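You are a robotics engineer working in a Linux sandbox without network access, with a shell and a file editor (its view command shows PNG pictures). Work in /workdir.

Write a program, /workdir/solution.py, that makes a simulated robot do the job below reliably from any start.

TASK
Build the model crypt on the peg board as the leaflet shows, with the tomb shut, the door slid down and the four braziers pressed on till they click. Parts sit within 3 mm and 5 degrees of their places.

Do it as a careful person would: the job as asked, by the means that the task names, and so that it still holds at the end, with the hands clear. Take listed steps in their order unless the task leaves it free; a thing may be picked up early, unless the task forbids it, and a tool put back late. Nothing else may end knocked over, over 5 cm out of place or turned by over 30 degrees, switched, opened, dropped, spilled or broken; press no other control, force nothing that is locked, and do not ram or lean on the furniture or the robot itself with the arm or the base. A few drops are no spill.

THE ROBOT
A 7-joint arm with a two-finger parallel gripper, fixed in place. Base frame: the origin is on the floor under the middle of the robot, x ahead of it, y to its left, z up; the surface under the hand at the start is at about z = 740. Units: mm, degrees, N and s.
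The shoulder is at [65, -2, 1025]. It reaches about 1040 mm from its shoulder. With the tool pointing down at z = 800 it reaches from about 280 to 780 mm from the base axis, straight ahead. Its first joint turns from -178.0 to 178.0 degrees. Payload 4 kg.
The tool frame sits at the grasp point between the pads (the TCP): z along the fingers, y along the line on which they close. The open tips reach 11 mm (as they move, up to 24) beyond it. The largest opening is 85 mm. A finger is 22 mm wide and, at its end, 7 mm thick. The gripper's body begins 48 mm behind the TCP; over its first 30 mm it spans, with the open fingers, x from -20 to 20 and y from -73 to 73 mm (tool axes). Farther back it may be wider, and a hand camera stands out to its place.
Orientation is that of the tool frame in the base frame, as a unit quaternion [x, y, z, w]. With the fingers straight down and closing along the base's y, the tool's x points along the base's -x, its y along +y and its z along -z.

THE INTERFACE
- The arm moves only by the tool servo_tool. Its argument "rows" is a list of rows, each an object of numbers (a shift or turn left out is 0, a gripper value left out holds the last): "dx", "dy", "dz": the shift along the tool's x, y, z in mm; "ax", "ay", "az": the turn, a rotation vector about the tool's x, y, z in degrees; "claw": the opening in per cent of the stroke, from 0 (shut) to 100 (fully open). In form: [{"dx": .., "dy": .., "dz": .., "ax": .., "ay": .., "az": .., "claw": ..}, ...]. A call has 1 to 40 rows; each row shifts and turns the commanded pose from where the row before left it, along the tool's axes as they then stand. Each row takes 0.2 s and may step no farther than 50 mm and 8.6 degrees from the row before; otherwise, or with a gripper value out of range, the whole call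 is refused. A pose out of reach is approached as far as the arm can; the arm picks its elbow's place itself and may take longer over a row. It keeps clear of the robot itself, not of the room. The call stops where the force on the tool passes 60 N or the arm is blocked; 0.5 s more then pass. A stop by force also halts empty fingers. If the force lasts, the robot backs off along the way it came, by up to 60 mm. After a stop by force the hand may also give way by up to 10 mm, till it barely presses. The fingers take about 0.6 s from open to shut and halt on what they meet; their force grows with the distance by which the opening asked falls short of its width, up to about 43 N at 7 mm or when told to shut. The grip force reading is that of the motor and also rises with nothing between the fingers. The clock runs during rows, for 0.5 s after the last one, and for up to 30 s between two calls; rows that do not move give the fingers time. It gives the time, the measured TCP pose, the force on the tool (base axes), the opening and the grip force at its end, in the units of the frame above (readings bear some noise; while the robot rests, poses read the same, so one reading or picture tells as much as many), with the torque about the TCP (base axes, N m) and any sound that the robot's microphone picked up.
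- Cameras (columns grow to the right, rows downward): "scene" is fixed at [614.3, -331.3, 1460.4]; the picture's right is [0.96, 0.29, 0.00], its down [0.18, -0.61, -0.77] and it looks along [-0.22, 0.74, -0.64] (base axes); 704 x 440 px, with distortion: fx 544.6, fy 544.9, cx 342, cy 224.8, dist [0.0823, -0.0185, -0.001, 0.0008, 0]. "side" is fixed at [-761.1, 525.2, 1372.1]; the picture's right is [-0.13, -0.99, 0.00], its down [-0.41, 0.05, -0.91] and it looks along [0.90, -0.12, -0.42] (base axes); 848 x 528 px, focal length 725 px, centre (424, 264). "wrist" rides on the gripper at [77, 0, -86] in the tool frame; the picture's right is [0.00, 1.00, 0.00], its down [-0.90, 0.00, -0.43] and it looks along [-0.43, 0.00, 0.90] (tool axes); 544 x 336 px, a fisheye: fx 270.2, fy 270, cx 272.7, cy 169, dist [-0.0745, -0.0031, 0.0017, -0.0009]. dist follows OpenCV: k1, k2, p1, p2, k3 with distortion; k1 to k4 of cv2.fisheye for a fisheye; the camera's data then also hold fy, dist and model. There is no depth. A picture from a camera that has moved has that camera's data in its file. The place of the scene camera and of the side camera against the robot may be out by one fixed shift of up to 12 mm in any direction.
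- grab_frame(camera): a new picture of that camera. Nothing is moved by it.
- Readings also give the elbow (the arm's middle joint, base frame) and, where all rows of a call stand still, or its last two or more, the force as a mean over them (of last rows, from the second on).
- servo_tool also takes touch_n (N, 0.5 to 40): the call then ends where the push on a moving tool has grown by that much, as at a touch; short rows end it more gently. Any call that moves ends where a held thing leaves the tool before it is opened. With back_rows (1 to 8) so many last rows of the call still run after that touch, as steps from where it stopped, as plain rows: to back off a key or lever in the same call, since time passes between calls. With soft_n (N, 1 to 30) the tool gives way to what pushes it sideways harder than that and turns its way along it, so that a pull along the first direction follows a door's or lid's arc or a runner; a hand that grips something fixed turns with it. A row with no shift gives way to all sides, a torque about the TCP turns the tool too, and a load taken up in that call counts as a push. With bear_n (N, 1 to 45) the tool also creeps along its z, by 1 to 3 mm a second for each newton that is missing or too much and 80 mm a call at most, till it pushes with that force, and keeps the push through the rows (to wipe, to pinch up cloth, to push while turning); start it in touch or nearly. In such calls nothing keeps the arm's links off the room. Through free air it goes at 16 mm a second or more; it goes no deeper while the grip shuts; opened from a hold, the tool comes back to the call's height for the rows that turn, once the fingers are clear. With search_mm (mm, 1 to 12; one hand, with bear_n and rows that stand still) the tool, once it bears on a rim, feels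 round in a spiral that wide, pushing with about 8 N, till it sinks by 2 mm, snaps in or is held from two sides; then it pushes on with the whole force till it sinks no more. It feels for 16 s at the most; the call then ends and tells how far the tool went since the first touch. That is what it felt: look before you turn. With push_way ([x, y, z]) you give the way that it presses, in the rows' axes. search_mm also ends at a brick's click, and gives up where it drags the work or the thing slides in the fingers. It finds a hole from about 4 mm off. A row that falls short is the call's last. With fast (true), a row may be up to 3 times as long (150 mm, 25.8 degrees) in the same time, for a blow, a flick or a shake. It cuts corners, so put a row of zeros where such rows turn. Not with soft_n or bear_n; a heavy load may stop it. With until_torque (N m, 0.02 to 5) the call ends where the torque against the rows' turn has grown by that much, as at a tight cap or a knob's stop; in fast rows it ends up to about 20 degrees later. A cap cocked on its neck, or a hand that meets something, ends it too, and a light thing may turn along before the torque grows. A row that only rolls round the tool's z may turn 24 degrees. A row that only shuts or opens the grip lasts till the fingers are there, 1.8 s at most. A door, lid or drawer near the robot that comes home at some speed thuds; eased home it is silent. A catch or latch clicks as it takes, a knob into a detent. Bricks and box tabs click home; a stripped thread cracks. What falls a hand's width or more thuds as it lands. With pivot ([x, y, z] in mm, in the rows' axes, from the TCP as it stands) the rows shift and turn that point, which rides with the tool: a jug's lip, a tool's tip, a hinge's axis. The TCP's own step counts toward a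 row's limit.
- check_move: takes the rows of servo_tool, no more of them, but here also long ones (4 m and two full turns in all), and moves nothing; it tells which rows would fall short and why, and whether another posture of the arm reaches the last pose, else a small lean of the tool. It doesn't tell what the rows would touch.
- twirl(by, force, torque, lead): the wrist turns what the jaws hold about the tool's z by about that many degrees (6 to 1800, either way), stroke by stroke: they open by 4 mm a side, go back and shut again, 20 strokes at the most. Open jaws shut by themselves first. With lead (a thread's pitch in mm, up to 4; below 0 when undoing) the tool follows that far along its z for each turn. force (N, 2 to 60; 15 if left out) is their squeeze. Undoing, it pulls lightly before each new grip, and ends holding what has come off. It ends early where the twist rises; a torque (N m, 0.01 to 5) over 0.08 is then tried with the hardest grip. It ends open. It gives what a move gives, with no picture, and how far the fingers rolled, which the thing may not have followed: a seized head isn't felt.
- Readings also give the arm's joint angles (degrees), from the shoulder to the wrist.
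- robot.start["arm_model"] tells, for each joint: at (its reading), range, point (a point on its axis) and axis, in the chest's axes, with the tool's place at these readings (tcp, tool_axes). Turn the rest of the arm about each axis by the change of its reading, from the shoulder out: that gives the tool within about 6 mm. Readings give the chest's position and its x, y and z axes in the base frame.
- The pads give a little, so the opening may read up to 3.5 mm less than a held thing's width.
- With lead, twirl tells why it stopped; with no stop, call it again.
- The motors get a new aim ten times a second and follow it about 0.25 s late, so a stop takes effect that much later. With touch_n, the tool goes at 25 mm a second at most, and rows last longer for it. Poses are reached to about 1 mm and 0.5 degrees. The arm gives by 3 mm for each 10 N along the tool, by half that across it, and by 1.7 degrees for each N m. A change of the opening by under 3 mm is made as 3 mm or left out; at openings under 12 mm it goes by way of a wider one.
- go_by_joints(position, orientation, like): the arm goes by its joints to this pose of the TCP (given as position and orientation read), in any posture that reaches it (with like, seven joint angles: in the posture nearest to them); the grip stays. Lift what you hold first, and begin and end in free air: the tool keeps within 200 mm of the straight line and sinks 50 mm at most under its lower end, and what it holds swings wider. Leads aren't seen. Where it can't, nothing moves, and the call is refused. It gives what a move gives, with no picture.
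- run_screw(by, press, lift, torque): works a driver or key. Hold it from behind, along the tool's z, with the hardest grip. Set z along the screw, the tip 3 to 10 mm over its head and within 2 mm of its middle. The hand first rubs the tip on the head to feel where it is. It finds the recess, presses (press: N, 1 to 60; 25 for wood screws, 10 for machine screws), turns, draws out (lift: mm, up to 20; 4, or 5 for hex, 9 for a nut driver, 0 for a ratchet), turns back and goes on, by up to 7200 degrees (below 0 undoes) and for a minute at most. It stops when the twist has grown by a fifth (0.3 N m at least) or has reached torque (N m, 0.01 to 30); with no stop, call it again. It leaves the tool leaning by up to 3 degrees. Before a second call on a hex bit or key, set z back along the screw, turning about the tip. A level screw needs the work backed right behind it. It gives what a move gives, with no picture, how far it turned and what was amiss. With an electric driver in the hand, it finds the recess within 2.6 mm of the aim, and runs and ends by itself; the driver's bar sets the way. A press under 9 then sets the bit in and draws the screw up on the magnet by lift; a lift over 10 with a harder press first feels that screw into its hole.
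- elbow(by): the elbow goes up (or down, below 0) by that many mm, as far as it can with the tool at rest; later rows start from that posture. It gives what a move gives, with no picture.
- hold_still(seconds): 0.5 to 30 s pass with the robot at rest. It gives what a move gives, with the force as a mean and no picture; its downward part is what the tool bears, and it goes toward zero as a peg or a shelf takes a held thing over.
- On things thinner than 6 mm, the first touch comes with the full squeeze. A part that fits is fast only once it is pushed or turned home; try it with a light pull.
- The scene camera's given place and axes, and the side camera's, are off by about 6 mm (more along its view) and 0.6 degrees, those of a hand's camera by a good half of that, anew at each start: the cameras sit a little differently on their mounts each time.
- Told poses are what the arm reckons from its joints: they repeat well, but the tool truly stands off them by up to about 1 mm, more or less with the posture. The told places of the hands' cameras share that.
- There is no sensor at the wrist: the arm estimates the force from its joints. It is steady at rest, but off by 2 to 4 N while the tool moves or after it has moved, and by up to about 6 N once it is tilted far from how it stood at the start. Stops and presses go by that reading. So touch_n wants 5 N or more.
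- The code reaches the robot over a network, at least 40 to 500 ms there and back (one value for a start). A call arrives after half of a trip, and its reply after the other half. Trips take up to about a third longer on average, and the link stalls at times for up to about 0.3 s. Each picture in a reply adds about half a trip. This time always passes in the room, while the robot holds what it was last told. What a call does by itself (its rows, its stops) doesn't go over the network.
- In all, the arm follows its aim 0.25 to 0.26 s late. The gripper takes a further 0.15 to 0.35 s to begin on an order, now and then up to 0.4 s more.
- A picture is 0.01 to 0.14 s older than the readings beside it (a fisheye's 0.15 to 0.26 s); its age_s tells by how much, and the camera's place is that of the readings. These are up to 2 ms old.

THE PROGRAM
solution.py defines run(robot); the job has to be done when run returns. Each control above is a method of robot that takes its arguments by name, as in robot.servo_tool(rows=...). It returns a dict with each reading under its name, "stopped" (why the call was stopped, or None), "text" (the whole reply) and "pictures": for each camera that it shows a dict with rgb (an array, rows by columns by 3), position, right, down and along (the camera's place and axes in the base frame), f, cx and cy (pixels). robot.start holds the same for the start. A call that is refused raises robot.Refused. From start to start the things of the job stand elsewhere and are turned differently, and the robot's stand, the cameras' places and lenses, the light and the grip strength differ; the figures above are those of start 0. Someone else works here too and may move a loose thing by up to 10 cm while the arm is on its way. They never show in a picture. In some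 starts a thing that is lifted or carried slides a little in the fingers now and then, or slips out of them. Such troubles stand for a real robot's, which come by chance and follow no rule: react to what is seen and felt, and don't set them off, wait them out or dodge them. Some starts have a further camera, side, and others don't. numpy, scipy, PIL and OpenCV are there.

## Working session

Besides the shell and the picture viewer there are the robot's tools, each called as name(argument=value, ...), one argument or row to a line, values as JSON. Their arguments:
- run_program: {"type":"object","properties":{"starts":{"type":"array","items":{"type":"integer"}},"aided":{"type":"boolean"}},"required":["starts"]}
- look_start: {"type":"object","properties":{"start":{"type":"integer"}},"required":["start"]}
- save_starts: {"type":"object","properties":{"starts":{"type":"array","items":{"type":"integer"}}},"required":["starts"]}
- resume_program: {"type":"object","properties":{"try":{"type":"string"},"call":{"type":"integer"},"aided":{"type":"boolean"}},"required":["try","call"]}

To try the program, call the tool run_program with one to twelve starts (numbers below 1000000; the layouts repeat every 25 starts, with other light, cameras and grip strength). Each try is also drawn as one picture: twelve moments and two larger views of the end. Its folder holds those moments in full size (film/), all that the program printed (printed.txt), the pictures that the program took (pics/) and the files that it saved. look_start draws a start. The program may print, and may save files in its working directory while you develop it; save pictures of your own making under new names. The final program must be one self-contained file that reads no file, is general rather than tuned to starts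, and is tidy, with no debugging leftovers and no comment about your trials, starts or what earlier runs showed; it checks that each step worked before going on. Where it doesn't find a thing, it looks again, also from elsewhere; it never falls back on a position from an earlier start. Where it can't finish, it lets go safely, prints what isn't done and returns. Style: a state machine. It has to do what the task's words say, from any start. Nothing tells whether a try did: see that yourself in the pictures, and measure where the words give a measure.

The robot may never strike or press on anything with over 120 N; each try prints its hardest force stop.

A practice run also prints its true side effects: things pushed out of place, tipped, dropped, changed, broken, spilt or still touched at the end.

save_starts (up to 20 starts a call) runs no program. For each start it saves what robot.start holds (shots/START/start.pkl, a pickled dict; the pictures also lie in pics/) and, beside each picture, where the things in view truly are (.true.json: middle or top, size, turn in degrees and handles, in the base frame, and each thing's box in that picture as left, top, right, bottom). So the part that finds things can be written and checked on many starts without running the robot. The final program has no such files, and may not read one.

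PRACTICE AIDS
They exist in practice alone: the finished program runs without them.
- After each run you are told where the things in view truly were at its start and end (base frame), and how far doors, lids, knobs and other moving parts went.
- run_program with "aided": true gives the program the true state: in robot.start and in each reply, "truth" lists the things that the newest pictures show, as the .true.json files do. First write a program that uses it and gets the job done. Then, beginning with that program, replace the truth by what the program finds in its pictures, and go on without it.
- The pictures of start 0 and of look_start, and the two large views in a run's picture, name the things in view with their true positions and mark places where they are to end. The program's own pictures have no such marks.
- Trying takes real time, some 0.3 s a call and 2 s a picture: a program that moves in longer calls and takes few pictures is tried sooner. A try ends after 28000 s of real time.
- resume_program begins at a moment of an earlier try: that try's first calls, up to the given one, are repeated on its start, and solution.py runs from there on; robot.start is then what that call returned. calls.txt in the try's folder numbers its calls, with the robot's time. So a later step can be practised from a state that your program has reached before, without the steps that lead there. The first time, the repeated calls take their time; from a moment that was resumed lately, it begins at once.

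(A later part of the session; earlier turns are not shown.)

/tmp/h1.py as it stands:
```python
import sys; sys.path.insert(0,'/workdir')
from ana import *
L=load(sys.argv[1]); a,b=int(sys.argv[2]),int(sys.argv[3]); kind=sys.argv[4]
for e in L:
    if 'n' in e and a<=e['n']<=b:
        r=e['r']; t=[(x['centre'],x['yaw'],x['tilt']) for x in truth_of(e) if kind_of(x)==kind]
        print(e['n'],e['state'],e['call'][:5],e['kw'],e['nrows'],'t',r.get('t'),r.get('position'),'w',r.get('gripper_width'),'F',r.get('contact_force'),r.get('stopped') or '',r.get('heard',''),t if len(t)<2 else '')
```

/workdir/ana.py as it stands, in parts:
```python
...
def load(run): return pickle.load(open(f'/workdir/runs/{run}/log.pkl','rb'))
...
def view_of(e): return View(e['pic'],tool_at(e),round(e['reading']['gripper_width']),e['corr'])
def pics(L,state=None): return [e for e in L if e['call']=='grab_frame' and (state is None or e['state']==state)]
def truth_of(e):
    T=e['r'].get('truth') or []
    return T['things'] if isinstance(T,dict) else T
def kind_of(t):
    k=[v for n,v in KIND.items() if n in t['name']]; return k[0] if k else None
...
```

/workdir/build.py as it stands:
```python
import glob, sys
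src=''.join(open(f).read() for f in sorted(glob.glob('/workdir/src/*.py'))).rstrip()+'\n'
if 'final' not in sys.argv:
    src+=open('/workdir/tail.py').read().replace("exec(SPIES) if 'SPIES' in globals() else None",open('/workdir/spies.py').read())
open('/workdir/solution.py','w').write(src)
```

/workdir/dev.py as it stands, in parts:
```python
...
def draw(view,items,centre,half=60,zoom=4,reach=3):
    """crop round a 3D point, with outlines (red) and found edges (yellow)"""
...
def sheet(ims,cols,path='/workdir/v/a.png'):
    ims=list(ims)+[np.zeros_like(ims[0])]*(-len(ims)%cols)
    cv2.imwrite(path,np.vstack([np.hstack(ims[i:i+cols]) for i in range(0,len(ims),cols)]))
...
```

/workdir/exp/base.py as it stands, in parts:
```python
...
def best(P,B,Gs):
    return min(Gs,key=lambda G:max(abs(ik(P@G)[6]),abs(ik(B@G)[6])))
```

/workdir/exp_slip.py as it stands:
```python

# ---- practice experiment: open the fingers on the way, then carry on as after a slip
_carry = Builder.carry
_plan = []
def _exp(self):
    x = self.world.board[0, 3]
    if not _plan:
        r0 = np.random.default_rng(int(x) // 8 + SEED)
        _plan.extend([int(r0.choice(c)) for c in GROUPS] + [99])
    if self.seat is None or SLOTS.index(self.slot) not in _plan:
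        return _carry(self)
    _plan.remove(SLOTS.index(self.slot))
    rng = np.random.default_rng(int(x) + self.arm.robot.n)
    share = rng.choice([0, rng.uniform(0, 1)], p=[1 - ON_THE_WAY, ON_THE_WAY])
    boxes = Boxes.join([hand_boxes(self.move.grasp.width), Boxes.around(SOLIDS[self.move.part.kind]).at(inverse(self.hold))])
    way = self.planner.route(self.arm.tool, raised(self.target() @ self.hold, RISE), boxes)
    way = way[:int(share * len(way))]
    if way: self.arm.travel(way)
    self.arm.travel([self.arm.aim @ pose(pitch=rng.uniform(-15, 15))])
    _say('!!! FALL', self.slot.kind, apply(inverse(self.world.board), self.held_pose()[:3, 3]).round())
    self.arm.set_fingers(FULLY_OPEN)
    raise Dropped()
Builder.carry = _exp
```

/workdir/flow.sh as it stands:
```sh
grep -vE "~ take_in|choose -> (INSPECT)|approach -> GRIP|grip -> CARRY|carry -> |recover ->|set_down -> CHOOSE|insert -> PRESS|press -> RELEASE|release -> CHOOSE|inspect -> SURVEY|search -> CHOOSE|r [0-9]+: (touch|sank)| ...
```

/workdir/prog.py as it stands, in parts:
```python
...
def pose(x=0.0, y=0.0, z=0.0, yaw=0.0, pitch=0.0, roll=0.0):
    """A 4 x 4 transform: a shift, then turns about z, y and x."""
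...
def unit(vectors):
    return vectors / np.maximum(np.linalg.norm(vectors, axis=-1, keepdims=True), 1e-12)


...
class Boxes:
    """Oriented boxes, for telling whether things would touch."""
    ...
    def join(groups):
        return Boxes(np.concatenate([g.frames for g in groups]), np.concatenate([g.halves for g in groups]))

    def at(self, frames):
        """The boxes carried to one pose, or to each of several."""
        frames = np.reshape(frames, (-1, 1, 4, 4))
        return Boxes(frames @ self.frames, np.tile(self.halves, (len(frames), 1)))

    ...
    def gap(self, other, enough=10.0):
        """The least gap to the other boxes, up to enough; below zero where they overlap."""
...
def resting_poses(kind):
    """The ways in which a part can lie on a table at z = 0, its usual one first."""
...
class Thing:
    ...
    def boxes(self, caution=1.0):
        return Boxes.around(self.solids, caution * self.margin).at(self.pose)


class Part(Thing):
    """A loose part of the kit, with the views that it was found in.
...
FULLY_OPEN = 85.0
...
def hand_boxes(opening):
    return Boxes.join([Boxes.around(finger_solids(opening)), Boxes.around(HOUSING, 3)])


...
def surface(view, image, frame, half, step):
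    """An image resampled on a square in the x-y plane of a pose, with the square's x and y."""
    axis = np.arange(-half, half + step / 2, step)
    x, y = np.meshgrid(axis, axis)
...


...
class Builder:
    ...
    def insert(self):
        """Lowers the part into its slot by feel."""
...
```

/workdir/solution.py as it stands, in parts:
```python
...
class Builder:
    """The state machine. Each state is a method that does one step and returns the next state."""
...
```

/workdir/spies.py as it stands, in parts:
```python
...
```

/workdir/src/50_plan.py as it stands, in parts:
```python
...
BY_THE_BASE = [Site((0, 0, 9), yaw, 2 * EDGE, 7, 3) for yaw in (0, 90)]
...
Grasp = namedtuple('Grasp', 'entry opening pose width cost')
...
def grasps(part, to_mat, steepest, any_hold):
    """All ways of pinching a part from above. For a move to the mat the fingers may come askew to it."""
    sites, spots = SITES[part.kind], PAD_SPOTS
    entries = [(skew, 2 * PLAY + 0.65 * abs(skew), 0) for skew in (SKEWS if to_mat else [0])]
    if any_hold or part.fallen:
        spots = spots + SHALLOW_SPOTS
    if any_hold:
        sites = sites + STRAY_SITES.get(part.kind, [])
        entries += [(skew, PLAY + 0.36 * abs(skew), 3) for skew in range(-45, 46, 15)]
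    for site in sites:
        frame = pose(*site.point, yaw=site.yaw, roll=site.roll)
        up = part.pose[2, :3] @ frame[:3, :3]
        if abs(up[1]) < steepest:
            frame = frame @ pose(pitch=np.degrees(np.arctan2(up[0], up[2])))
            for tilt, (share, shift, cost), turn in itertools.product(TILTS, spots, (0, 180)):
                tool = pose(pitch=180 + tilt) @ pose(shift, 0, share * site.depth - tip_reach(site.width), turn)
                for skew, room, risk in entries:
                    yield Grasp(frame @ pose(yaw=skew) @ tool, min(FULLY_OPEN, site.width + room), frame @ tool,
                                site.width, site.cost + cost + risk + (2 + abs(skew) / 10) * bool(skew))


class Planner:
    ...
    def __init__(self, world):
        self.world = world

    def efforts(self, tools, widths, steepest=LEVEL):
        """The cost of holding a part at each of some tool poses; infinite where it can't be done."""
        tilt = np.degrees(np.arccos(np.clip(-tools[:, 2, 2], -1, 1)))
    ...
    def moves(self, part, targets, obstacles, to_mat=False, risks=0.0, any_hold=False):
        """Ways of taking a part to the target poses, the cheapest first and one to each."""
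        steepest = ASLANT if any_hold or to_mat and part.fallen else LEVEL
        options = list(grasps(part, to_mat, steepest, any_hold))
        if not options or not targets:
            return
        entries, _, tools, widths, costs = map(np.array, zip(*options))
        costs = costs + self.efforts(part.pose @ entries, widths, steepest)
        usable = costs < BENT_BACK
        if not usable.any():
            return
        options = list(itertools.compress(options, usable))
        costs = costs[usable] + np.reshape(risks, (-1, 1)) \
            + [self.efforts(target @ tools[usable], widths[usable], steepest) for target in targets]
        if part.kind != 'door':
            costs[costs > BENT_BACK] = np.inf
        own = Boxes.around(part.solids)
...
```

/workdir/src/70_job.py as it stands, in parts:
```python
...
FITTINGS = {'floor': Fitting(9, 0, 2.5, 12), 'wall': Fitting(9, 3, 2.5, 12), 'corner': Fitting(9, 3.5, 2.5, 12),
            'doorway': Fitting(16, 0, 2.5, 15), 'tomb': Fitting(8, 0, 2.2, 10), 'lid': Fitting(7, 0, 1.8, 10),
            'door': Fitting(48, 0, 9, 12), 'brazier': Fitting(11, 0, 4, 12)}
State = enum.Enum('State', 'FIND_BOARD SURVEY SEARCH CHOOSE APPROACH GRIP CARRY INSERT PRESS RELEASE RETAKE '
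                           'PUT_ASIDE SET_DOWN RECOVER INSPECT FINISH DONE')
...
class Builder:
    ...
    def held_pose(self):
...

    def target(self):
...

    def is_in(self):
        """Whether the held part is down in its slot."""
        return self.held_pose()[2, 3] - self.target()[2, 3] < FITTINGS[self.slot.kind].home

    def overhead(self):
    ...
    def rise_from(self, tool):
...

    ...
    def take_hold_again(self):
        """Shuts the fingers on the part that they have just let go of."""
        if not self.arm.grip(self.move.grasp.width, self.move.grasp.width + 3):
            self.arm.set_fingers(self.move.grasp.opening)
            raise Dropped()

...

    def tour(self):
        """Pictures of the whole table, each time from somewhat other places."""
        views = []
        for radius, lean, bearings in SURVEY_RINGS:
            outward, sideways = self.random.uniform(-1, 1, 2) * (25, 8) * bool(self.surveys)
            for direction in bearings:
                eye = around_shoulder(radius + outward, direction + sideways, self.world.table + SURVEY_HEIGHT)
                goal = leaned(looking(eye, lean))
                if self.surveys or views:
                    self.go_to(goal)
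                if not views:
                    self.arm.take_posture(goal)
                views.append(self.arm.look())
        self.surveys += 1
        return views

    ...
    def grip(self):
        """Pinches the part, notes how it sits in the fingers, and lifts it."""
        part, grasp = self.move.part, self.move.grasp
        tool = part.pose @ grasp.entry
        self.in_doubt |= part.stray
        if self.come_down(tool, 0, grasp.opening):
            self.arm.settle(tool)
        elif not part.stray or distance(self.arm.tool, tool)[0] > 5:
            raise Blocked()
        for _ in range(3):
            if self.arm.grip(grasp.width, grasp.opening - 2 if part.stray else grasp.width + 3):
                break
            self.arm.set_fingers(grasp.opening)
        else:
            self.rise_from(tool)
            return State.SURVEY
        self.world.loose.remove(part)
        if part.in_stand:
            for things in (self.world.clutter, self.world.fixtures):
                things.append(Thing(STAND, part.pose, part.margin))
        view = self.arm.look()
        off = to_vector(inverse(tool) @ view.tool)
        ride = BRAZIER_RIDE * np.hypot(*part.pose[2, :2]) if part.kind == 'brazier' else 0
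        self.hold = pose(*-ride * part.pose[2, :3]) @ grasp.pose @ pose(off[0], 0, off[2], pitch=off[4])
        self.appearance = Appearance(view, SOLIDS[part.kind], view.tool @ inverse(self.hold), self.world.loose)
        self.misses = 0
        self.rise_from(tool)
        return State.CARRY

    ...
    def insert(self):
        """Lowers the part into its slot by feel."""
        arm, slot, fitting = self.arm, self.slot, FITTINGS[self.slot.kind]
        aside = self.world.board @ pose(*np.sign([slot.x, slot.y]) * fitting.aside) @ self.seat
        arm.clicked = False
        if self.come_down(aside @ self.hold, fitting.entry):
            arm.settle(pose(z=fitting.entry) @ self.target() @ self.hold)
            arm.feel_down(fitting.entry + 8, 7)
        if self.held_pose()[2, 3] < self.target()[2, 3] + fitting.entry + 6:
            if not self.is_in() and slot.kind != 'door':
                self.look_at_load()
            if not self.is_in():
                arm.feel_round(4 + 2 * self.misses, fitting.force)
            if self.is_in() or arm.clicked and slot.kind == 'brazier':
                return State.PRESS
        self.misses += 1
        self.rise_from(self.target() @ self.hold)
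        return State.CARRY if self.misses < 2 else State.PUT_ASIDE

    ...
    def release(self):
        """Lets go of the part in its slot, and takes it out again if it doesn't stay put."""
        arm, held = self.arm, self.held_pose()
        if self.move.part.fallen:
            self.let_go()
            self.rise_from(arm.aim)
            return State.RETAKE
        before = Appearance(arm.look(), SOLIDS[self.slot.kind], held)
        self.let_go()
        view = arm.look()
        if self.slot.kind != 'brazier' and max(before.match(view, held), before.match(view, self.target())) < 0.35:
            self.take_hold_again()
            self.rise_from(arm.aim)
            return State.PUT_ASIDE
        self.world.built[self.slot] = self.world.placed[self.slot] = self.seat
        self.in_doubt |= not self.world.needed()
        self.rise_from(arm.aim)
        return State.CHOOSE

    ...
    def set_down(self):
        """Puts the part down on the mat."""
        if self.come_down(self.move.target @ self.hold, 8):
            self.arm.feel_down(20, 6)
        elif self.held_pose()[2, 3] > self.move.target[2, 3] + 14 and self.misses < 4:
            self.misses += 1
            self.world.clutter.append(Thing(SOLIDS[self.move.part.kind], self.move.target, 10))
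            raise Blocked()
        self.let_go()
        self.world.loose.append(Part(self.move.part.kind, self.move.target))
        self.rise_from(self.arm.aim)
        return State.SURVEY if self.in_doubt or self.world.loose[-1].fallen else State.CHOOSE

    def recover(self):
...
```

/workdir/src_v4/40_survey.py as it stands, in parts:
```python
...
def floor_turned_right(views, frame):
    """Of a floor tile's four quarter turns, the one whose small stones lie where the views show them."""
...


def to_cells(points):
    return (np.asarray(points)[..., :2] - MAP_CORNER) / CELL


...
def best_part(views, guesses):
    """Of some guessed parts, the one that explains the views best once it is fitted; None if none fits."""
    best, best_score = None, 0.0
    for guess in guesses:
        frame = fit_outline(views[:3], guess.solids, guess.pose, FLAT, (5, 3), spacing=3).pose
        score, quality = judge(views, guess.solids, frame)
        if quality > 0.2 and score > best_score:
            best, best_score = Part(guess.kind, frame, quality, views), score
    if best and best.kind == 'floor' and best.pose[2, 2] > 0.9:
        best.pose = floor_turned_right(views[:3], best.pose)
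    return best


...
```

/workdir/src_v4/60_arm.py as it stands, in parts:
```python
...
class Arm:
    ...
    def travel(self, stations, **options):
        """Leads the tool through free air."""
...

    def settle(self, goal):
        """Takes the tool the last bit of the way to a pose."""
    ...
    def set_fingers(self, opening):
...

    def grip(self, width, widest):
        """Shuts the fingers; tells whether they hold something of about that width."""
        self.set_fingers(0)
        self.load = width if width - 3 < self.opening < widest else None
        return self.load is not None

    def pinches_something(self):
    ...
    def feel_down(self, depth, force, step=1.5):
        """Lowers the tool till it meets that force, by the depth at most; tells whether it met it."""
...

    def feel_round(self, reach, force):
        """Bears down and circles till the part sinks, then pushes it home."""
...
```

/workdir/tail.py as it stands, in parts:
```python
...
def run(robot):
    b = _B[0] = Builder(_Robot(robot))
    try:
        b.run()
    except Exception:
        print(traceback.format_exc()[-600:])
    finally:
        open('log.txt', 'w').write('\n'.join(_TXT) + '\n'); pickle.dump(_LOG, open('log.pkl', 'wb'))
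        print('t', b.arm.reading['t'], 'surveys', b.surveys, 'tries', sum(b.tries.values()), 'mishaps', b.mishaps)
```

```bash
cd /workdir; cat > /tmp/e1.py <<'E'
def sub(path,a,b):
    p='/workdir/src/'+path; s=open(p).read(); assert s.count(a)==1,(path,s.count(a),a); open(p,'w').write(s.replace(a,b))
sub('40_survey.py','''def to_cells(points):''','''def tomb_turned_right(views, frame):
    """A tomb's pose or that pose upside down, whichever has the wide hollow on top and the narrow socket beneath."""
    turns, scores = [frame, frame @ pose(z=18, pitch=180)], [0.0, 0.0]
    for view, k in itertools.product(views, (0, 1)):
        face = turns[k] @ pose(z=18)
        ray = view.origin - face[:3, 3]
        if unit(ray) @ face[:3, 2] > 0.42:
            light, x, y = surface(view, view.light, face, 19.5, 0.5)
            within = np.abs(x) < 11
            hollow, socket = (np.corrcoef(-light[within], ((np.abs(x) < width) & (np.abs(y) < length))[within])[0, 1]
                              for width, length in ((8, 17), (5.2, 12)))
            scores[k] += (hollow - socket) / np.linalg.norm(ray)
    return turns[int(scores[1] > scores[0])]


def to_cells(points):''')
sub('40_survey.py','''        best.pose = floor_turned_right(views[:3], best.pose)
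    return best''','''        return Part('floor', floor_turned_right(views[:3], best.pose), best.quality, views)
    if best and best.kind == 'tomb':
        return Part('tomb', tomb_turned_right(views, best.pose), best.quality, views)
    return best''')
sub('50_plan.py','''                for skew, room, risk in entries:
                    yield Grasp(frame @ pose(yaw=skew) @ tool, min(FULLY_OPEN, site.width + room), frame @ tool,
                                site.width, site.cost + cost + risk + (2 + abs(skew) / 10) * bool(skew))
''','''                for skew, room, risk in entries:
                    if risk or abs(skew) <= 15 or site.width < 30 or site in BY_THE_BASE:    # else it would jam
                        yield Grasp(frame @ pose(yaw=skew) @ tool, min(FULLY_OPEN, site.width + room), frame @ tool,
                                    site.width, site.cost + cost + risk + (2 + abs(skew) / 10) * bool(skew))
''')
sub('50_plan.py','''        self.world = world

    def efforts''','''        self.world = world
        self.failures = []    # the tool poses at which a grip came to nothing

    def efforts''')
sub('50_plan.py','''        costs = costs + self.efforts(part.pose @ entries, widths, steepest)
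''','''        entries = part.pose @ entries
        costs = costs + self.efforts(entries, widths, steepest)
        for failure in self.failures:
            near = np.linalg.norm(entries[:, :3, 3] - failure[:3, 3], axis=1) < 20
            costs += 3 * (near & (np.abs(entries[:, :3, 1] @ failure[:3, 1]) > 0.9))
''')
sub('60_arm.py','''    def grip(self, width, widest):
        """Shuts the fingers; tells whether they hold something of about that width."""
        self.set_fingers(0)
        self.load = width if width - 3 < self.opening < widest else None
        return self.load is not None
''','''    def grip(self, plausible):
        """Shuts the fingers; tells whether they hold something of a plausible width."""
        self.set_fingers(0)
        self.load = self.opening if plausible(self.opening) else None
        return self.load is not None
''')
sub('70_job.py','''        return self.held_pose()[2, 3] - self.target()[2, 3] < FITTINGS[self.slot.kind].home
''','''        x, y, z = self.held_pose()[:3, 3] - self.target()[:3, 3]
        return z < FITTINGS[self.slot.kind].home and np.hypot(x, y) < 7

    def is_the_part(self, width):
        """Whether a thing of that width in the fingers can be the part. Any hold on a stray will do."""
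        part, grasp = self.move.part, self.move.grasp
        if not part.stray or width < 3 or width > grasp.opening - 2:
            return abs(width - grasp.width) < 3
        crypt = Boxes.join([thing.boxes() for thing in self.world.crypt()])
        return width > grasp.width - 3 or hand_boxes(round(width)).at(self.arm.tool).gap(crypt) > 1
''')
sub('70_job.py','''        if not self.arm.grip(self.move.grasp.width, self.move.grasp.width + 3):
''','''        if not self.arm.grip(self.is_the_part):
''')
sub('70_job.py','''            if self.arm.grip(grasp.width, grasp.opening - 2 if part.stray else grasp.width + 3):
''','''            if self.arm.grip(self.is_the_part):
''')
sub('70_job.py','''        self.in_doubt |= part.stray
''','''        self.in_doubt |= part.stray
        self.planner.failures.append(tool)
''')
sub('70_job.py','''        self.world.loose.remove(part)
        if part.in_stand:''','''        self.planner.failures.pop()
        self.world.loose.remove(part)
        if part.in_stand:''')
sub('70_job.py','''            if not self.is_in():
                arm.feel_round(4 + 2 * self.misses, fitting.force)
''','''            if self.move.part.fallen:
                self.probe_grooves()
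            elif not self.is_in():
                arm.feel_round(4 + 2 * self.misses, fitting.force)
''')
sub('70_job.py','''    def tour(self):''','''    def probe_grooves(self):
        """Tries a door that is held aslant at one place after another across its grooves, till it goes in."""
        entry = FITTINGS['door'].entry
        for across in (1.2, -1.2, 2.4, -2.4, 3.6, -3.6):
            if not self.is_in():
                above = pose(z=entry) @ self.target() @ pose(y=across) @ self.hold
                self.arm.travel([above], step=5)
                self.arm.settle(above)
                self.arm.feel_down(entry + 8, 7)

    def tour(self):''')
sub('70_job.py','''        self.world.loose.append(Part(self.move.part.kind, self.move.target))
        self.rise_from(self.arm.aim)
        return State.SURVEY if self.in_doubt or self.world.loose[-1].fallen else State.CHOOSE
''','''        part = Part(self.move.part.kind, self.move.target)
        self.world.loose.append(part)
        self.rise_from(self.arm.aim)
        topples = part.fallen and all(rest[2, :3] @ part.pose[2, :3] < 0.98 for rest in resting_poses(part.kind))
        return State.SURVEY if self.in_doubt or topples else State.CHOOSE
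''')
E
python /tmp/e1.py && python build.py && (timeout 550 python /tmp/m1.py 0 0 > /tmp/m1_0.txt & timeout 550 python /tmp/m1.py 1 0 > /tmp/m1_1.txt; wait; cat /tmp/m1_?.txt)
```

```text
0 | 0 | most | 0 | 6s
2 | 0 | most | 0 | 4s
4 | 0 | most | 0 | 5s
6 | 0 | most | 0 | 6s
9 | 0 | most | 0 | 4s
11 | 0 | most | 0 | 5s
13 | 0 | most | 0 | 7s
15 | 0 | most | 0 | 5s
18 | 0 | most | 0 | 4s
20 | 0 | most | 0 | 6s
22 | 0 | most | 0 | 4s
24 | 0 | most | 0 | 4s
1 | 0 | most | 0 | 6s
3 | 0 | most | 0 | 5s
5 | 0 | most | 0 | 4s
8 | 0 | most | 0 | 9s
10 | 0 | most | 0 | 4s
12 | 0 | most | 0 | 6s
14 | 0 | most | 0 | 4s
16 | 0 | most | 0 | 4s
19 | 0 | most | 0 | 4s
21 | 0 | most | 0 | 6s
23 | 0 | most | 0 | 7s
```

```bash
cd /workdir; rm -rf src_v5; cp -r src src_v5; cat > exp_cap.py <<'E'

_tour = Builder.tour
def _capped(self):
    if self.surveys > 11: raise KeyboardInterrupt('cap')
    return _tour(self)
Builder.tour = _capped
E
sed -i 's/    except Exception:\n        print(traceback/XX/' tail.py; python - <<'E'
s=open('/workdir/tail.py').read()
s=s.replace("    except Exception:\n        print(traceback","    except BaseException:\n        print(traceback")
open('/workdir/tail.py','w').write(s)
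E
python build.py; printf 'SEED = 2\nON_THE_WAY = 0.5\nGROUPS = [(1,),(11,)]\n' >> solution.py; cat exp_slip.py exp_cap.py >> solution.py; python -c "import solution"
```

```text
(no output)
```

run_program(
  starts=[52,53,63,57,67,60],
  aided=true,
)

```text
start 52: the program ran to its end; ended at 1304 s after 562 calls; force stops 0; side effects: none; picture: runs/024_start52/film.png
truly, at the start (base frame, mm): peg board middle [493.0, 451.0, 752.0], turned -52.0 degrees; pegged floor tile middle [319.0, 387.0, 749.0], turned 22.0 degrees; crypt wall tile middle [422.0, 636.0, 771.0], turned 101.0 degrees; crypt wall tile middle [298.0, 608.0, 771.0], turned 144.0 degrees; crypt wall tile middle [755.0, 300.0, 771.0], turned 18.0 degrees; grooved doorway tile middle [698.0, 223.0, 766.0], turned -38.0 degrees; crypt corner tile middle [333.0, 762.0, 777.0], turned -96.0 degrees; crypt corner tile middle [713.0, 378.0, 777.0], turned -53.0 degrees; crypt corner tile middle [636.0, 302.0, 777.0], turned 88.0 degrees; crypt corner tile middle [405.0, 309.0, 777.0], turned 50.0 degrees; model tomb middle [204.0, 570.0, 749.0], turned -95.0 degrees; tomb lid middle [522.0, 267.0, 746.0], turned 118.0 degrees; model plank door middle [330.0, 502.0, 769.0], turned -27.0 degrees; model brazier middle [439.0, 172.0, 749.0], turned -114.0 degrees; model brazier middle [295.0, 314.0, 749.0], turned -107.0 degrees; model brazier middle [509.0, 127.0, 749.0], turned 80.0 degrees
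truly, at the end (base frame, mm): peg board middle [492.0, 451.0, 752.0], turned -52.0 degrees; pegged floor tile middle [497.0, 454.0, 763.0], turned -52.0 degrees; crypt wall tile middle [465.0, 495.0, 785.0], turned 38.0 degrees; crypt wall tile middle [537.0, 486.0, 785.0], turned -52.0 degrees; crypt wall tile middle [529.0, 414.0, 785.0], turned -142.0 degrees; grooved doorway tile middle [456.0, 423.0, 780.0], turned 128.0 degrees; crypt corner tile middle [488.0, 382.0, 791.0], turned 128.0 degrees; crypt corner tile middle [569.0, 446.0, 791.0], turned -142.0 degrees; crypt corner tile middle [424.0, 463.0, 791.0], turned 38.0 degrees; crypt corner tile middle [505.0, 528.0, 791.0], turned -53.0 degrees; model tomb middle [497.0, 454.0, 776.0], turned -52.0 degrees; tomb lid middle [497.0, 454.0, 788.0], turned -52.0 degrees; model plank door middle [441.0, 410.0, 792.0], turned 128.0 degrees; model brazier middle [485.0, 358.0, 836.0], turned -84.0 degrees; model brazier middle [593.0, 443.0, 836.0], turned 167.0 degrees; model brazier middle [509.0, 551.0, 836.0], turned -180.0 degrees
The crypt is built.
t 1303.5 surveys 5 tries 29 mishaps 4

start 53: the program ran to its end; ended at 1480 s after 728 calls; force stops 0; side effects: none; picture: runs/024_start53/film.png
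truly, at the start (base frame, mm): peg board middle [622.0, 394.0, 752.0], turned -41.0 degrees; pegged floor tile middle [810.0, 364.0, 749.0], turned 107.0 degrees; crypt wall tile middle [497.0, 499.0, 771.0], turned 28.0 degrees; crypt wall tile middle [433.0, 613.0, 771.0], turned 88.0 degrees; crypt wall tile middle [932.0, 355.0, 771.0], turned 172.0 degrees; grooved doorway tile middle [715.0, 142.0, 766.0], turned 41.0 degrees; crypt corner tile middle [316.0, 432.0, 777.0], turned 58.0 degrees; crypt corner tile middle [729.0, 255.0, 777.0], turned 104.0 degrees; crypt corner tile middle [576.0, 221.0, 777.0], turned 46.0 degrees; crypt corner tile middle [467.0, 745.0, 777.0], turned 166.0 degrees; model tomb middle [461.0, 314.0, 749.0], turned 64.0 degrees; tomb lid middle [668.0, 217.0, 746.0], turned -156.0 degrees; model plank door middle [404.0, 491.0, 769.0], turned -50.0 degrees; model brazier middle [471.0, 223.0, 749.0], turned -27.0 degrees; model brazier middle [426.0, 266.0, 749.0], turned 10.0 degrees; model brazier middle [686.0, 69.0, 749.0], turned -123.0 degrees
truly, at the end (base frame, mm): peg board middle [622.0, 394.0, 752.0], turned -41.0 degrees; pegged floor tile middle [626.0, 399.0, 763.0], turned -41.0 degrees; crypt wall tile middle [660.0, 437.0, 785.0], turned -41.0 degrees; crypt wall tile middle [586.0, 432.0, 785.0], turned 49.0 degrees; crypt wall tile middle [665.0, 364.0, 785.0], turned -132.0 degrees; grooved doorway tile middle [591.0, 359.0, 780.0], turned 139.0 degrees; crypt corner tile middle [621.0, 471.0, 791.0], turned -43.0 degrees; crypt corner tile middle [630.0, 324.0, 791.0], turned 139.0 degrees; crypt corner tile middle [552.0, 393.0, 791.0], turned 49.0 degrees; crypt corner tile middle [699.0, 403.0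, 791.0], turned -131.0 degrees; model tomb middle [626.0, 399.0, 776.0], turned -41.0 degrees; tomb lid middle [625.0, 399.0, 788.0], turned -41.0 degrees; model plank door middle [578.0, 344.0, 792.0], turned 139.0 degrees; model brazier middle [528.0, 392.0, 836.0], turned 166.0 degrees; model brazier middle [632.0, 301.0, 836.0], turned -93.0 degrees; model brazier middle [723.0, 404.0, 836.0], turned 159.0 degrees
The crypt is built.
t 1480.0 surveys 7 tries 34 mishaps 3

start 63: the program ran to its end; ended at 1300 s after 631 calls; force stops 0; side effects: none; picture: runs/024_start63/film.png
truly, at the start (base frame, mm): peg board middle [530.0, 270.0, 752.0], turned -138.0 degrees; pegged floor tile middle [684.0, 187.0, 749.0], turned -71.0 degrees; crypt wall tile middle [595.0, 428.0, 771.0], turned 95.0 degrees; crypt wall tile middle [304.0, 457.0, 771.0], turned -13.0 degrees; crypt wall tile middle [870.0, 191.0, 771.0], turned -132.0 degrees; grooved doorway tile middle [560.0, 13.0, 766.0], turned 52.0 degrees; crypt corner tile middle [304.0, 587.0, 777.0], turned -133.0 degrees; crypt corner tile middle [738.0, 287.0, 777.0], turned 2.0 degrees; crypt corner tile middle [642.0, 93.0, 777.0], turned -80.0 degrees; crypt corner tile middle [522.0, 550.0, 777.0], turned 168.0 degrees; model tomb middle [453.0, 439.0, 749.0], turned 129.0 degrees; tomb lid middle [733.0, 108.0, 746.0], turned -42.0 degrees; model plank door middle [385.0, 383.0, 769.0], turned -80.0 degrees; model brazier middle [298.0, 351.0, 749.0], turned 49.0 degrees; model brazier middle [335.0, 235.0, 749.0], turned -5.0 degrees; model brazier middle [640.0, 355.0, 749.0], turned -4.0 degrees
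truly, at the end (base frame, mm): peg board middle [530.0, 270.0, 752.0], turned -138.0 degrees; pegged floor tile middle [535.0, 266.0, 763.0], turned -138.0 degrees; crypt wall tile middle [573.0, 301.0, 785.0], turned -47.0 degrees; crypt wall tile middle [570.0, 228.0, 785.0], turned -138.0 degrees; crypt wall tile middle [496.0, 231.0, 785.0], turned 132.0 degrees; grooved doorway tile middle [500.0, 304.0, 780.0], turned 43.0 degrees; crypt corner tile middle [608.0, 263.0, 791.0], turned -136.0 degrees; crypt corner tile middle [531.0, 192.0, 791.0], turned 132.0 degrees; crypt corner tile middle [538.0, 339.0, 791.0], turned -47.0 degrees; crypt corner tile middle [461.0, 269.0, 791.0], turned 43.0 degrees; model tomb middle [535.0, 266.0, 776.0], turned 42.0 degrees; tomb lid middle [535.0, 266.0, 788.0], turned 42.0 degrees; model plank door middle [486.0, 319.0, 792.0], turned 43.0 degrees; model brazier middle [539.0, 363.0, 836.0], turned 138.0 degrees; model brazier middle [437.0, 270.0, 836.0], turned 150.0 degrees; model brazier middle [530.0, 168.0, 836.0], turned -101.0 degrees
The crypt is built.
t 1300.2 surveys 5 tries 32 mishaps 3

start 57: the program ran to its end; ended at 1795 s after 858 calls; force stops 0; side effects: none; picture: runs/024_start57/film.png
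truly, at the start (base frame, mm): peg board middle [448.0, 392.0, 752.0], turned -45.0 degrees; pegged floor tile middle [483.0, 126.0, 749.0], turned -103.0 degrees; crypt wall tile middle [400.0, 569.0, 771.0], turned -172.0 degrees; crypt wall tile middle [207.0, 499.0, 771.0], turned 53.0 degrees; crypt wall tile middle [773.0, 304.0, 771.0], turned 29.0 degrees; grooved doorway tile middle [594.0, 150.0, 766.0], turned 115.0 degrees; crypt corner tile middle [328.0, 632.0, 777.0], turned -11.0 degrees; crypt corner tile middle [648.0, 286.0, 777.0], turned 94.0 degrees; crypt corner tile middle [387.0, 243.0, 777.0], turned 33.0 degrees; crypt corner tile middle [161.0, 401.0, 777.0], turned -158.0 degrees; model tomb middle [508.0, 525.0, 749.0], turned 167.0 degrees; tomb lid middle [503.0, 243.0, 746.0], turned -61.0 degrees; model plank door middle [326.0, 479.0, 769.0], turned -69.0 degrees; model brazier middle [301.0, 564.0, 749.0], turned -46.0 degrees; model brazier middle [339.0, 180.0, 749.0], turned 142.0 degrees; model brazier middle [253.0, 447.0, 749.0], turned -127.0 degrees
truly, at the end (base frame, mm): peg board middle [448.0, 392.0, 752.0], turned -45.0 degrees; pegged floor tile middle [453.0, 396.0, 763.0], turned -45.0 degrees; crypt wall tile middle [490.0, 433.0, 785.0], turned -45.0 degrees; crypt wall tile middle [416.0, 433.0, 785.0], turned 45.0 degrees; crypt wall tile middle [489.0, 359.0, 785.0], turned -135.0 degrees; grooved doorway tile middle [416.0, 359.0, 780.0], turned 135.0 degrees; crypt corner tile middle [452.0, 469.0, 791.0], turned -45.0 degrees; crypt corner tile middle [453.0, 322.0, 791.0], turned 135.0 degrees; crypt corner tile middle [525.0, 396.0, 791.0], turned -135.0 degrees; crypt corner tile middle [379.0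, 396.0, 791.0], turned 44.0 degrees; model tomb middle [453.0, 396.0, 776.0], turned 135.0 degrees; tomb lid middle [454.0, 396.0, 788.0], turned -45.0 degrees; model plank door middle [339.0, 448.0, 759.0], turned -139.0 degrees; model brazier middle [301.0, 564.0, 749.0], turned -46.0 degrees; model brazier middle [339.0, 180.0, 749.0], turned 142.0 degrees; model brazier middle [253.0, 447.0, 749.0], turned -127.0 degrees
Not in place: 1 x door, 4 x brazier
t 1794.7 surveys 12 tries 45 mishaps 2

start 67: the program ran to its end; ended at 1796 s after 772 calls; force stops 0; side effects: none; picture: runs/024_start67/film.png
truly, at the start (base frame, mm): peg board middle [627.0, 229.0, 752.0], turned -49.0 degrees; pegged floor tile middle [811.0, 73.0, 749.0], turned 90.0 degrees; crypt wall tile middle [493.0, 352.0, 771.0], turned -54.0 degrees; crypt wall tile middle [463.0, 587.0, 771.0], turned 82.0 degrees; crypt wall tile middle [931.0, 203.0, 771.0], turned -36.0 degrees; grooved doorway tile middle [660.0, -76.0, 766.0], turned -96.0 degrees; crypt corner tile middle [288.0, 347.0, 777.0], turned -113.0 degrees; crypt corner tile middle [676.0, 60.0, 777.0], turned -167.0 degrees; crypt corner tile middle [550.0, 29.0, 777.0], turned 31.0 degrees; crypt corner tile middle [392.0, 508.0, 777.0], turned 23.0 degrees; model tomb middle [320.0, 221.0, 749.0], turned 162.0 degrees; tomb lid middle [445.0, 181.0, 746.0], turned -175.0 degrees; model plank door middle [431.0, 298.0, 769.0], turned -63.0 degrees; model brazier middle [512.0, 499.0, 749.0], turned -178.0 degrees; model brazier middle [552.0, 391.0, 749.0], turned -179.0 degrees; model brazier middle [779.0, 182.0, 749.0], turned 168.0 degrees
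truly, at the end (base frame, mm): peg board middle [626.0, 229.0, 752.0], turned -49.0 degrees; pegged floor tile middle [631.0, 233.0, 763.0], turned -49.0 degrees; crypt wall tile middle [669.0, 267.0, 785.0], turned -48.0 degrees; crypt wall tile middle [596.0, 271.0, 785.0], turned 42.0 degrees; crypt wall tile middle [665.0, 194.0, 785.0], turned -139.0 degrees; grooved doorway tile middle [592.0, 199.0, 780.0], turned 131.0 degrees; crypt corner tile middle [558.0, 238.0, 791.0], turned 42.0 degrees; crypt corner tile middle [626.0, 160.0, 791.0], turned 131.0 degrees; crypt corner tile middle [704.0, 228.0, 791.0], turned -138.0 degrees; crypt corner tile middle [635.0, 307.0, 791.0], turned -49.0 degrees; model tomb middle [631.0, 233.0, 776.0], turned 132.0 degrees; tomb lid middle [630.0, 233.0, 788.0], turned -48.0 degrees; model plank door middle [577.0, 186.0, 792.0], turned -49.0 degrees; model brazier middle [624.0, 136.0, 836.0], turned -82.0 degrees; model brazier middle [637.0, 331.0, 836.0], turned 116.0 degrees; model brazier middle [728.0, 227.0, 836.0], turned -105.0 degrees
The crypt is built.
t 1796.3 surveys 10 tries 38 mishaps 5

start 60: the program ran to its end; ended at 1141 s after 563 calls; force stops 0; side effects: none; picture: runs/024_start60/film.png
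truly, at the start (base frame, mm): peg board middle [443.0, 335.0, 752.0], turned -53.0 degrees; pegged floor tile middle [774.0, 210.0, 749.0], turned -26.0 degrees; crypt wall tile middle [386.0, 553.0, 771.0], turned 56.0 degrees; crypt wall tile middle [216.0, 368.0, 771.0], turned -83.0 degrees; crypt wall tile middle [799.0, 301.0, 771.0], turned -116.0 degrees; grooved doorway tile middle [490.0, 96.0, 766.0], turned -80.0 degrees; crypt corner tile middle [418.0, 686.0, 777.0], turned -66.0 degrees; crypt corner tile middle [685.0, 325.0, 777.0], turned -15.0 degrees; crypt corner tile middle [573.0, 155.0, 777.0], turned 120.0 degrees; crypt corner tile middle [293.0, 519.0, 777.0], turned 47.0 degrees; model tomb middle [288.0, 665.0, 749.0], turned -129.0 degrees; tomb lid middle [647.0, 187.0, 746.0], turned 71.0 degrees; model plank door middle [279.0, 421.0, 769.0], turned -67.0 degrees; model brazier middle [591.0, 280.0, 749.0], turned -67.0 degrees; model brazier middle [166.0, 461.0, 749.0], turned -167.0 degrees; model brazier middle [561.0, -14.0, 749.0], turned -112.0 degrees
truly, at the end (base frame, mm): peg board middle [443.0, 335.0, 752.0], turned -53.0 degrees; pegged floor tile middle [448.0, 338.0, 763.0], turned -53.0 degrees; crypt wall tile middle [417.0, 380.0, 785.0], turned 37.0 degrees; crypt wall tile middle [489.0, 370.0, 785.0], turned -53.0 degrees; crypt wall tile middle [479.0, 296.0, 785.0], turned -144.0 degrees; grooved doorway tile middle [406.0, 307.0, 780.0], turned 127.0 degrees; crypt corner tile middle [521.0, 328.0, 791.0], turned -143.0 degrees; crypt corner tile middle [437.0, 266.0, 791.0], turned 127.0 degrees; crypt corner tile middle [375.0, 349.0, 791.0], turned 37.0 degrees; crypt corner tile middle [458.0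, 411.0, 791.0], turned -53.0 degrees; model tomb middle [448.0, 339.0, 776.0], turned -53.0 degrees; tomb lid middle [448.0, 338.0, 788.0], turned -53.0 degrees; model plank door middle [390.0, 296.0, 792.0], turned 127.0 degrees; model brazier middle [434.0, 242.0, 836.0], turned -75.0 degrees; model brazier middle [544.0, 324.0, 836.0], turned -62.0 degrees; model brazier middle [462.0, 435.0, 836.0], turned 164.0 degrees
The crypt is built.
t 1141.0 surveys 4 tries 27 mishaps 2
```

```bash
cd /workdir; bash flow.sh 024_start57 | tail -50; echo ======; bash flow.sh 024_start67 | tail -50
```

```text
38 find_board -> CHOOSE loose 16 
!!! FALL tomb [-48 121 94]
91 survey -> CHOOSE loose 15 
103 inspect -> CHOOSE 
103 1 tomb STAGE cost 13.1 w 42 tilt 0 at [496 517 752]
117 set_down -> SURVEY 
144 survey -> CHOOSE loose 15 
206 5 wall STAGE cost 0.9 w 11 tilt 15 at [770 309 756]
!!! FALL door [-150 -29 90]
356 survey -> SEARCH loose 4 missing {'door': 1}
 f door q 1.03 B [-110 -29 5] up [-0.11 -0.81 -0.58]
 f door q 1.59 B [-110 -30 5] up [-0.12 -0.8 -0.59]
410 11 door STAGE cost 29.2 w 30 tilt 32 at [354 453 759]
421 grip -> SURVEY 
448 survey -> CHOOSE loose 5 
460 inspect -> CHOOSE 
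460 11 door STAGE cost 25.3 w 11 tilt 52 at [-58 993 762]
 ~ seen_closely none
462 approach -> SURVEY 
489 survey -> SEARCH loose 4 missing {'door': 1}
 f door q 0.43 B [-109 -41 65] up [ 0.01 -1 0.02]
 f door q 0.64 B [-122 -42 65] up [-0.04 0.99 -0.11]
543 choose -> SURVEY 
570 survey -> CHOOSE loose 5 
570 11 door STAGE cost 23.0 w 11 tilt 52 at [-56 989 762]
 ~ seen_closely none
573 approach -> SURVEY 
600 survey -> CHOOSE loose 5 
600 11 door STAGE cost 24.9 w 11 tilt 52 at [-56 991 762]
 ~ seen_closely none
603 approach -> SURVEY 
630 survey -> SEARCH loose 4 missing {'door': 1}
 f door q 0.35 B [-81 -23 69] up [ 0.12 0.99 -0.01]
 f door q 0.54 B [-123 -42 71] up [-0.11 -0.99 0.08]
698 11 door STAGE cost 29.0 w 49 tilt 53 at [336 453 825]
710 grip -> SURVEY 
737 survey -> CHOOSE loose 5 
749 inspect -> CHOOSE 
749 choose -> SURVEY 
776 survey -> SEARCH loose 4 missing {'door': 1}
 f door q 0.53 B [-113 -37 66] up [-0.04 -0.96 0.26]
 f door q 0.66 B [-120 -42 62] up [0.13 0.99 0.08]
830 choose -> SURVEY 
857 survey -> CHOOSE loose 5 
857 choose -> FINISH 
858 finish -> DONE 
======
38 find_board -> CHOOSE loose 16 
38 0 floor STAGE cost 4.2 w 50.8 tilt 7 at [810 73 749]
!!! FALL tomb [-136 -113 100]
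105 survey -> CHOOSE loose 15 
117 inspect -> CHOOSE 
180 5 wall STAGE cost 11.5 w 50 tilt 45 at [934 208 756]
 ~ seen_closely wall -> wall moved [ 5.4 14.2]
196 approach -> CHOOSE 
 224 {'bear_n', 'search_mm'} [ 0.2 1.4 0.1 0.1 0 -1.1] F [-0 -2 6] w 50.8 
 ~ follow 0.24 -> 0.64 [ 1.6 0.1 1.1 -0 -2.9 0 ]
!!! FALL door [-178 -107 90]
335 survey -> CHOOSE loose 5 
347 inspect -> CHOOSE 
347 11 door STAGE cost 9.7 w 49 tilt 30 at [368 388 744]
357 carry RAISED Dropped ['carry:1952', 'go_to:1750', 'travel:1616', 'follow:1609', 'take:1592'] 
386 survey -> CHOOSE loose 5 
398 inspect -> CHOOSE 
398 11 door STAGE cost 13.9 w 49 tilt 0 at [358 362 758]
413 set_down -> SURVEY 
440 survey -> CHOOSE loose 5 
 ~ seen_closely none
442 approach -> SURVEY 
469 survey -> CHOOSE loose 5 
 ~ seen_closely none
471 approach -> SURVEY 
498 survey -> CHOOSE loose 5 
 ~ seen_closely none
500 approach -> SURVEY 
527 survey -> CHOOSE loose 5 
 ~ follow -0.49 -> 0.29 [-0.9 -0 18.4 -0 0 -0 ]
542 release -> RETAKE 
545 retake -> PRESS 
564 inspect -> CHOOSE 
583 13 brazier STAGE cost 0.0 w 18 tilt 0 at [553 391 749]
593 carry RAISED Dropped ['carry:1952', 'go_to:1750', 'travel:1616', 'follow:1609', 'take:1592'] 
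622 survey -> CHOOSE loose 3 
634 inspect -> CHOOSE 
 641 [ 38.2 80.4 25.8 -20.4 82.6 22.8] F [ 1 -3 1] w 0.0 r 7: the held thing left the tool 
641 grip RAISED Dropped ['grip:1947', 'rise_from:1755', 'travel:1616', 'follow:1609', 'take:1592'] 
670 survey -> CHOOSE loose 3 
682 inspect -> CHOOSE 
697 14 brazier STAGE cost 0.0 w 18 tilt 0 at [513 500 749]
727 15 brazier STAGE cost 1.5 w 18 tilt 8 at [781 182 749]
 ~ seen_closely brazier -> brazier moved [3.2 1.2]
771 inspect -> CHOOSE 
771 choose -> FINISH 
772 finish -> DONE 
```

```bash
cd /workdir; python /tmp/h1.py 024_start57 408 422 door | cut -c1-250; python - <<'E'
import sys; sys.path.insert(0,'/workdir')
from ana import *
L=load('024_start57'); ims=[]
P=[e for e in pics(L) if e['state']=='search']
for e in [P[0],P[2],P[6]]+[p for p in P if p['n']>490][:1]+[p for p in P if p['n']>490][2:7:2]+[p for p in P if p['n']>490][9:10]:
    v=view_of(e); T=[x for x in truth_of(e) if kind_of(x)=='door']; print(e['n'],T and (T[0]['centre'],T[0]['yaw'],T[0]['tilt']))
    im=draw(v,[],np.array([345,450,760.]),50,3); cv2.putText(im,str(e['n']),(3,15),0,0.5,(255,255,255)); ims.append(im)
sheet(ims,4)
E
```

```text
408 search grab_ {'camera': 'wrist'} 0 t None None w None F None   [([349.0, 457.0, 763.0], -142.0, 128)]
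409 search servo {} 4 t 826.2 [542.6, 452.1, 909.0] w 85.1 F [1.4, 1.0, 0.8]   [([349.0, 457.0, 763.0], -142.0, 128)]
410 search grab_ {'camera': 'wrist'} 0 t None None w None F None   [([349.0, 457.0, 763.0], -142.0, 128)]
411 approach servo {} 18 t 851.0 [336.2, 450.9, 890.0] w 85.1 F [-0.4, -0.7, 0.1]   [([349.0, 457.0, 763.0], -142.0, 128)]
412 grip servo {'touch_n': 10.0} 24 t 856.6 [344.1, 458.6, 790.2] w 52.5 F [0.4, -1.5, 0.3]   [([349.0, 457.0, 763.0], -142.0, 128)]
413 grip servo {'touch_n': 10.0} 3 t 857.9 [344.1, 459.9, 790.6] w 52.5 F [0.2, -0.8, -0.1]   [([349.0, 457.0, 763.0], -142.0, 128)]
414 grip servo {'touch_n': 10.0} 3 t 859.2 [342.9, 459.8, 790.4] w 52.5 F [0.0, -1.0, 0.2]   [([349.0, 457.0, 763.0], -142.0, 128)]
415 grip servo {} 2 t 861.0 [343.1, 459.7, 791.5] w 0.0 F [0.5, -1.0, 2.8]   [([337.0, 449.0, 762.0], -133.0, 107)]
416 grip servo {} 2 t 863.1 [343.4, 460.1, 790.6] w 51.5 F [-0.5, -1.9, -1.5]   [([337.0, 444.0, 760.0], -135.0, 129)]
417 grip servo {} 2 t 864.8 [343.3, 459.8, 790.8] w 0.0 F [-0.4, -1.6, -0.5]   [([339.0, 448.0, 759.0], -139.0, 127)]
418 grip servo {} 2 t 866.5 [343.3, 459.8, 790.9] w 51.5 F [-0.5, -1.6, -0.5]   [([339.0, 448.0, 759.0], -139.0, 127)]
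419 grip servo {} 2 t 868.3 [343.3, 459.8, 790.9] w 0.0 F [-0.5, -1.6, -0.5]   [([339.0, 448.0, 759.0], -139.0, 127)]
420 grip servo {} 2 t 870.0 [343.3, 459.8, 790.9] w 52.0 F [-0.4, -1.6, -0.4]   [([339.0, 448.0, 759.0], -139.0, 127)]
421 grip servo {} 8 t 872.6 [336.4, 449.8, 889.0] w 51.5 F [-0.1, -1.5, -0.1]   [([339.0, 448.0, 759.0], -139.0, 127)]
422 survey servo {} 13 t 876.0 [102.9, 289.8, 1043.6] w 85.1 F [1.1, 0.1, -0.3]   [([339.0, 448.0, 759.0], -139.0, 127)]
358 ([349.0, 457.0, 763.0], -142.0, 128)
362 ([349.0, 457.0, 763.0], -142.0, 128)
370 ([349.0, 457.0, 763.0], -142.0, 128)
491 ([339.0, 448.0, 759.0], -139.0, 127)
495 ([339.0, 448.0, 759.0], -139.0, 127)
499 ([339.0, 448.0, 759.0], -139.0, 127)
503 ([339.0, 448.0, 759.0], -139.0, 127)
509 ([339.0, 448.0, 759.0], -139.0, 127)
```

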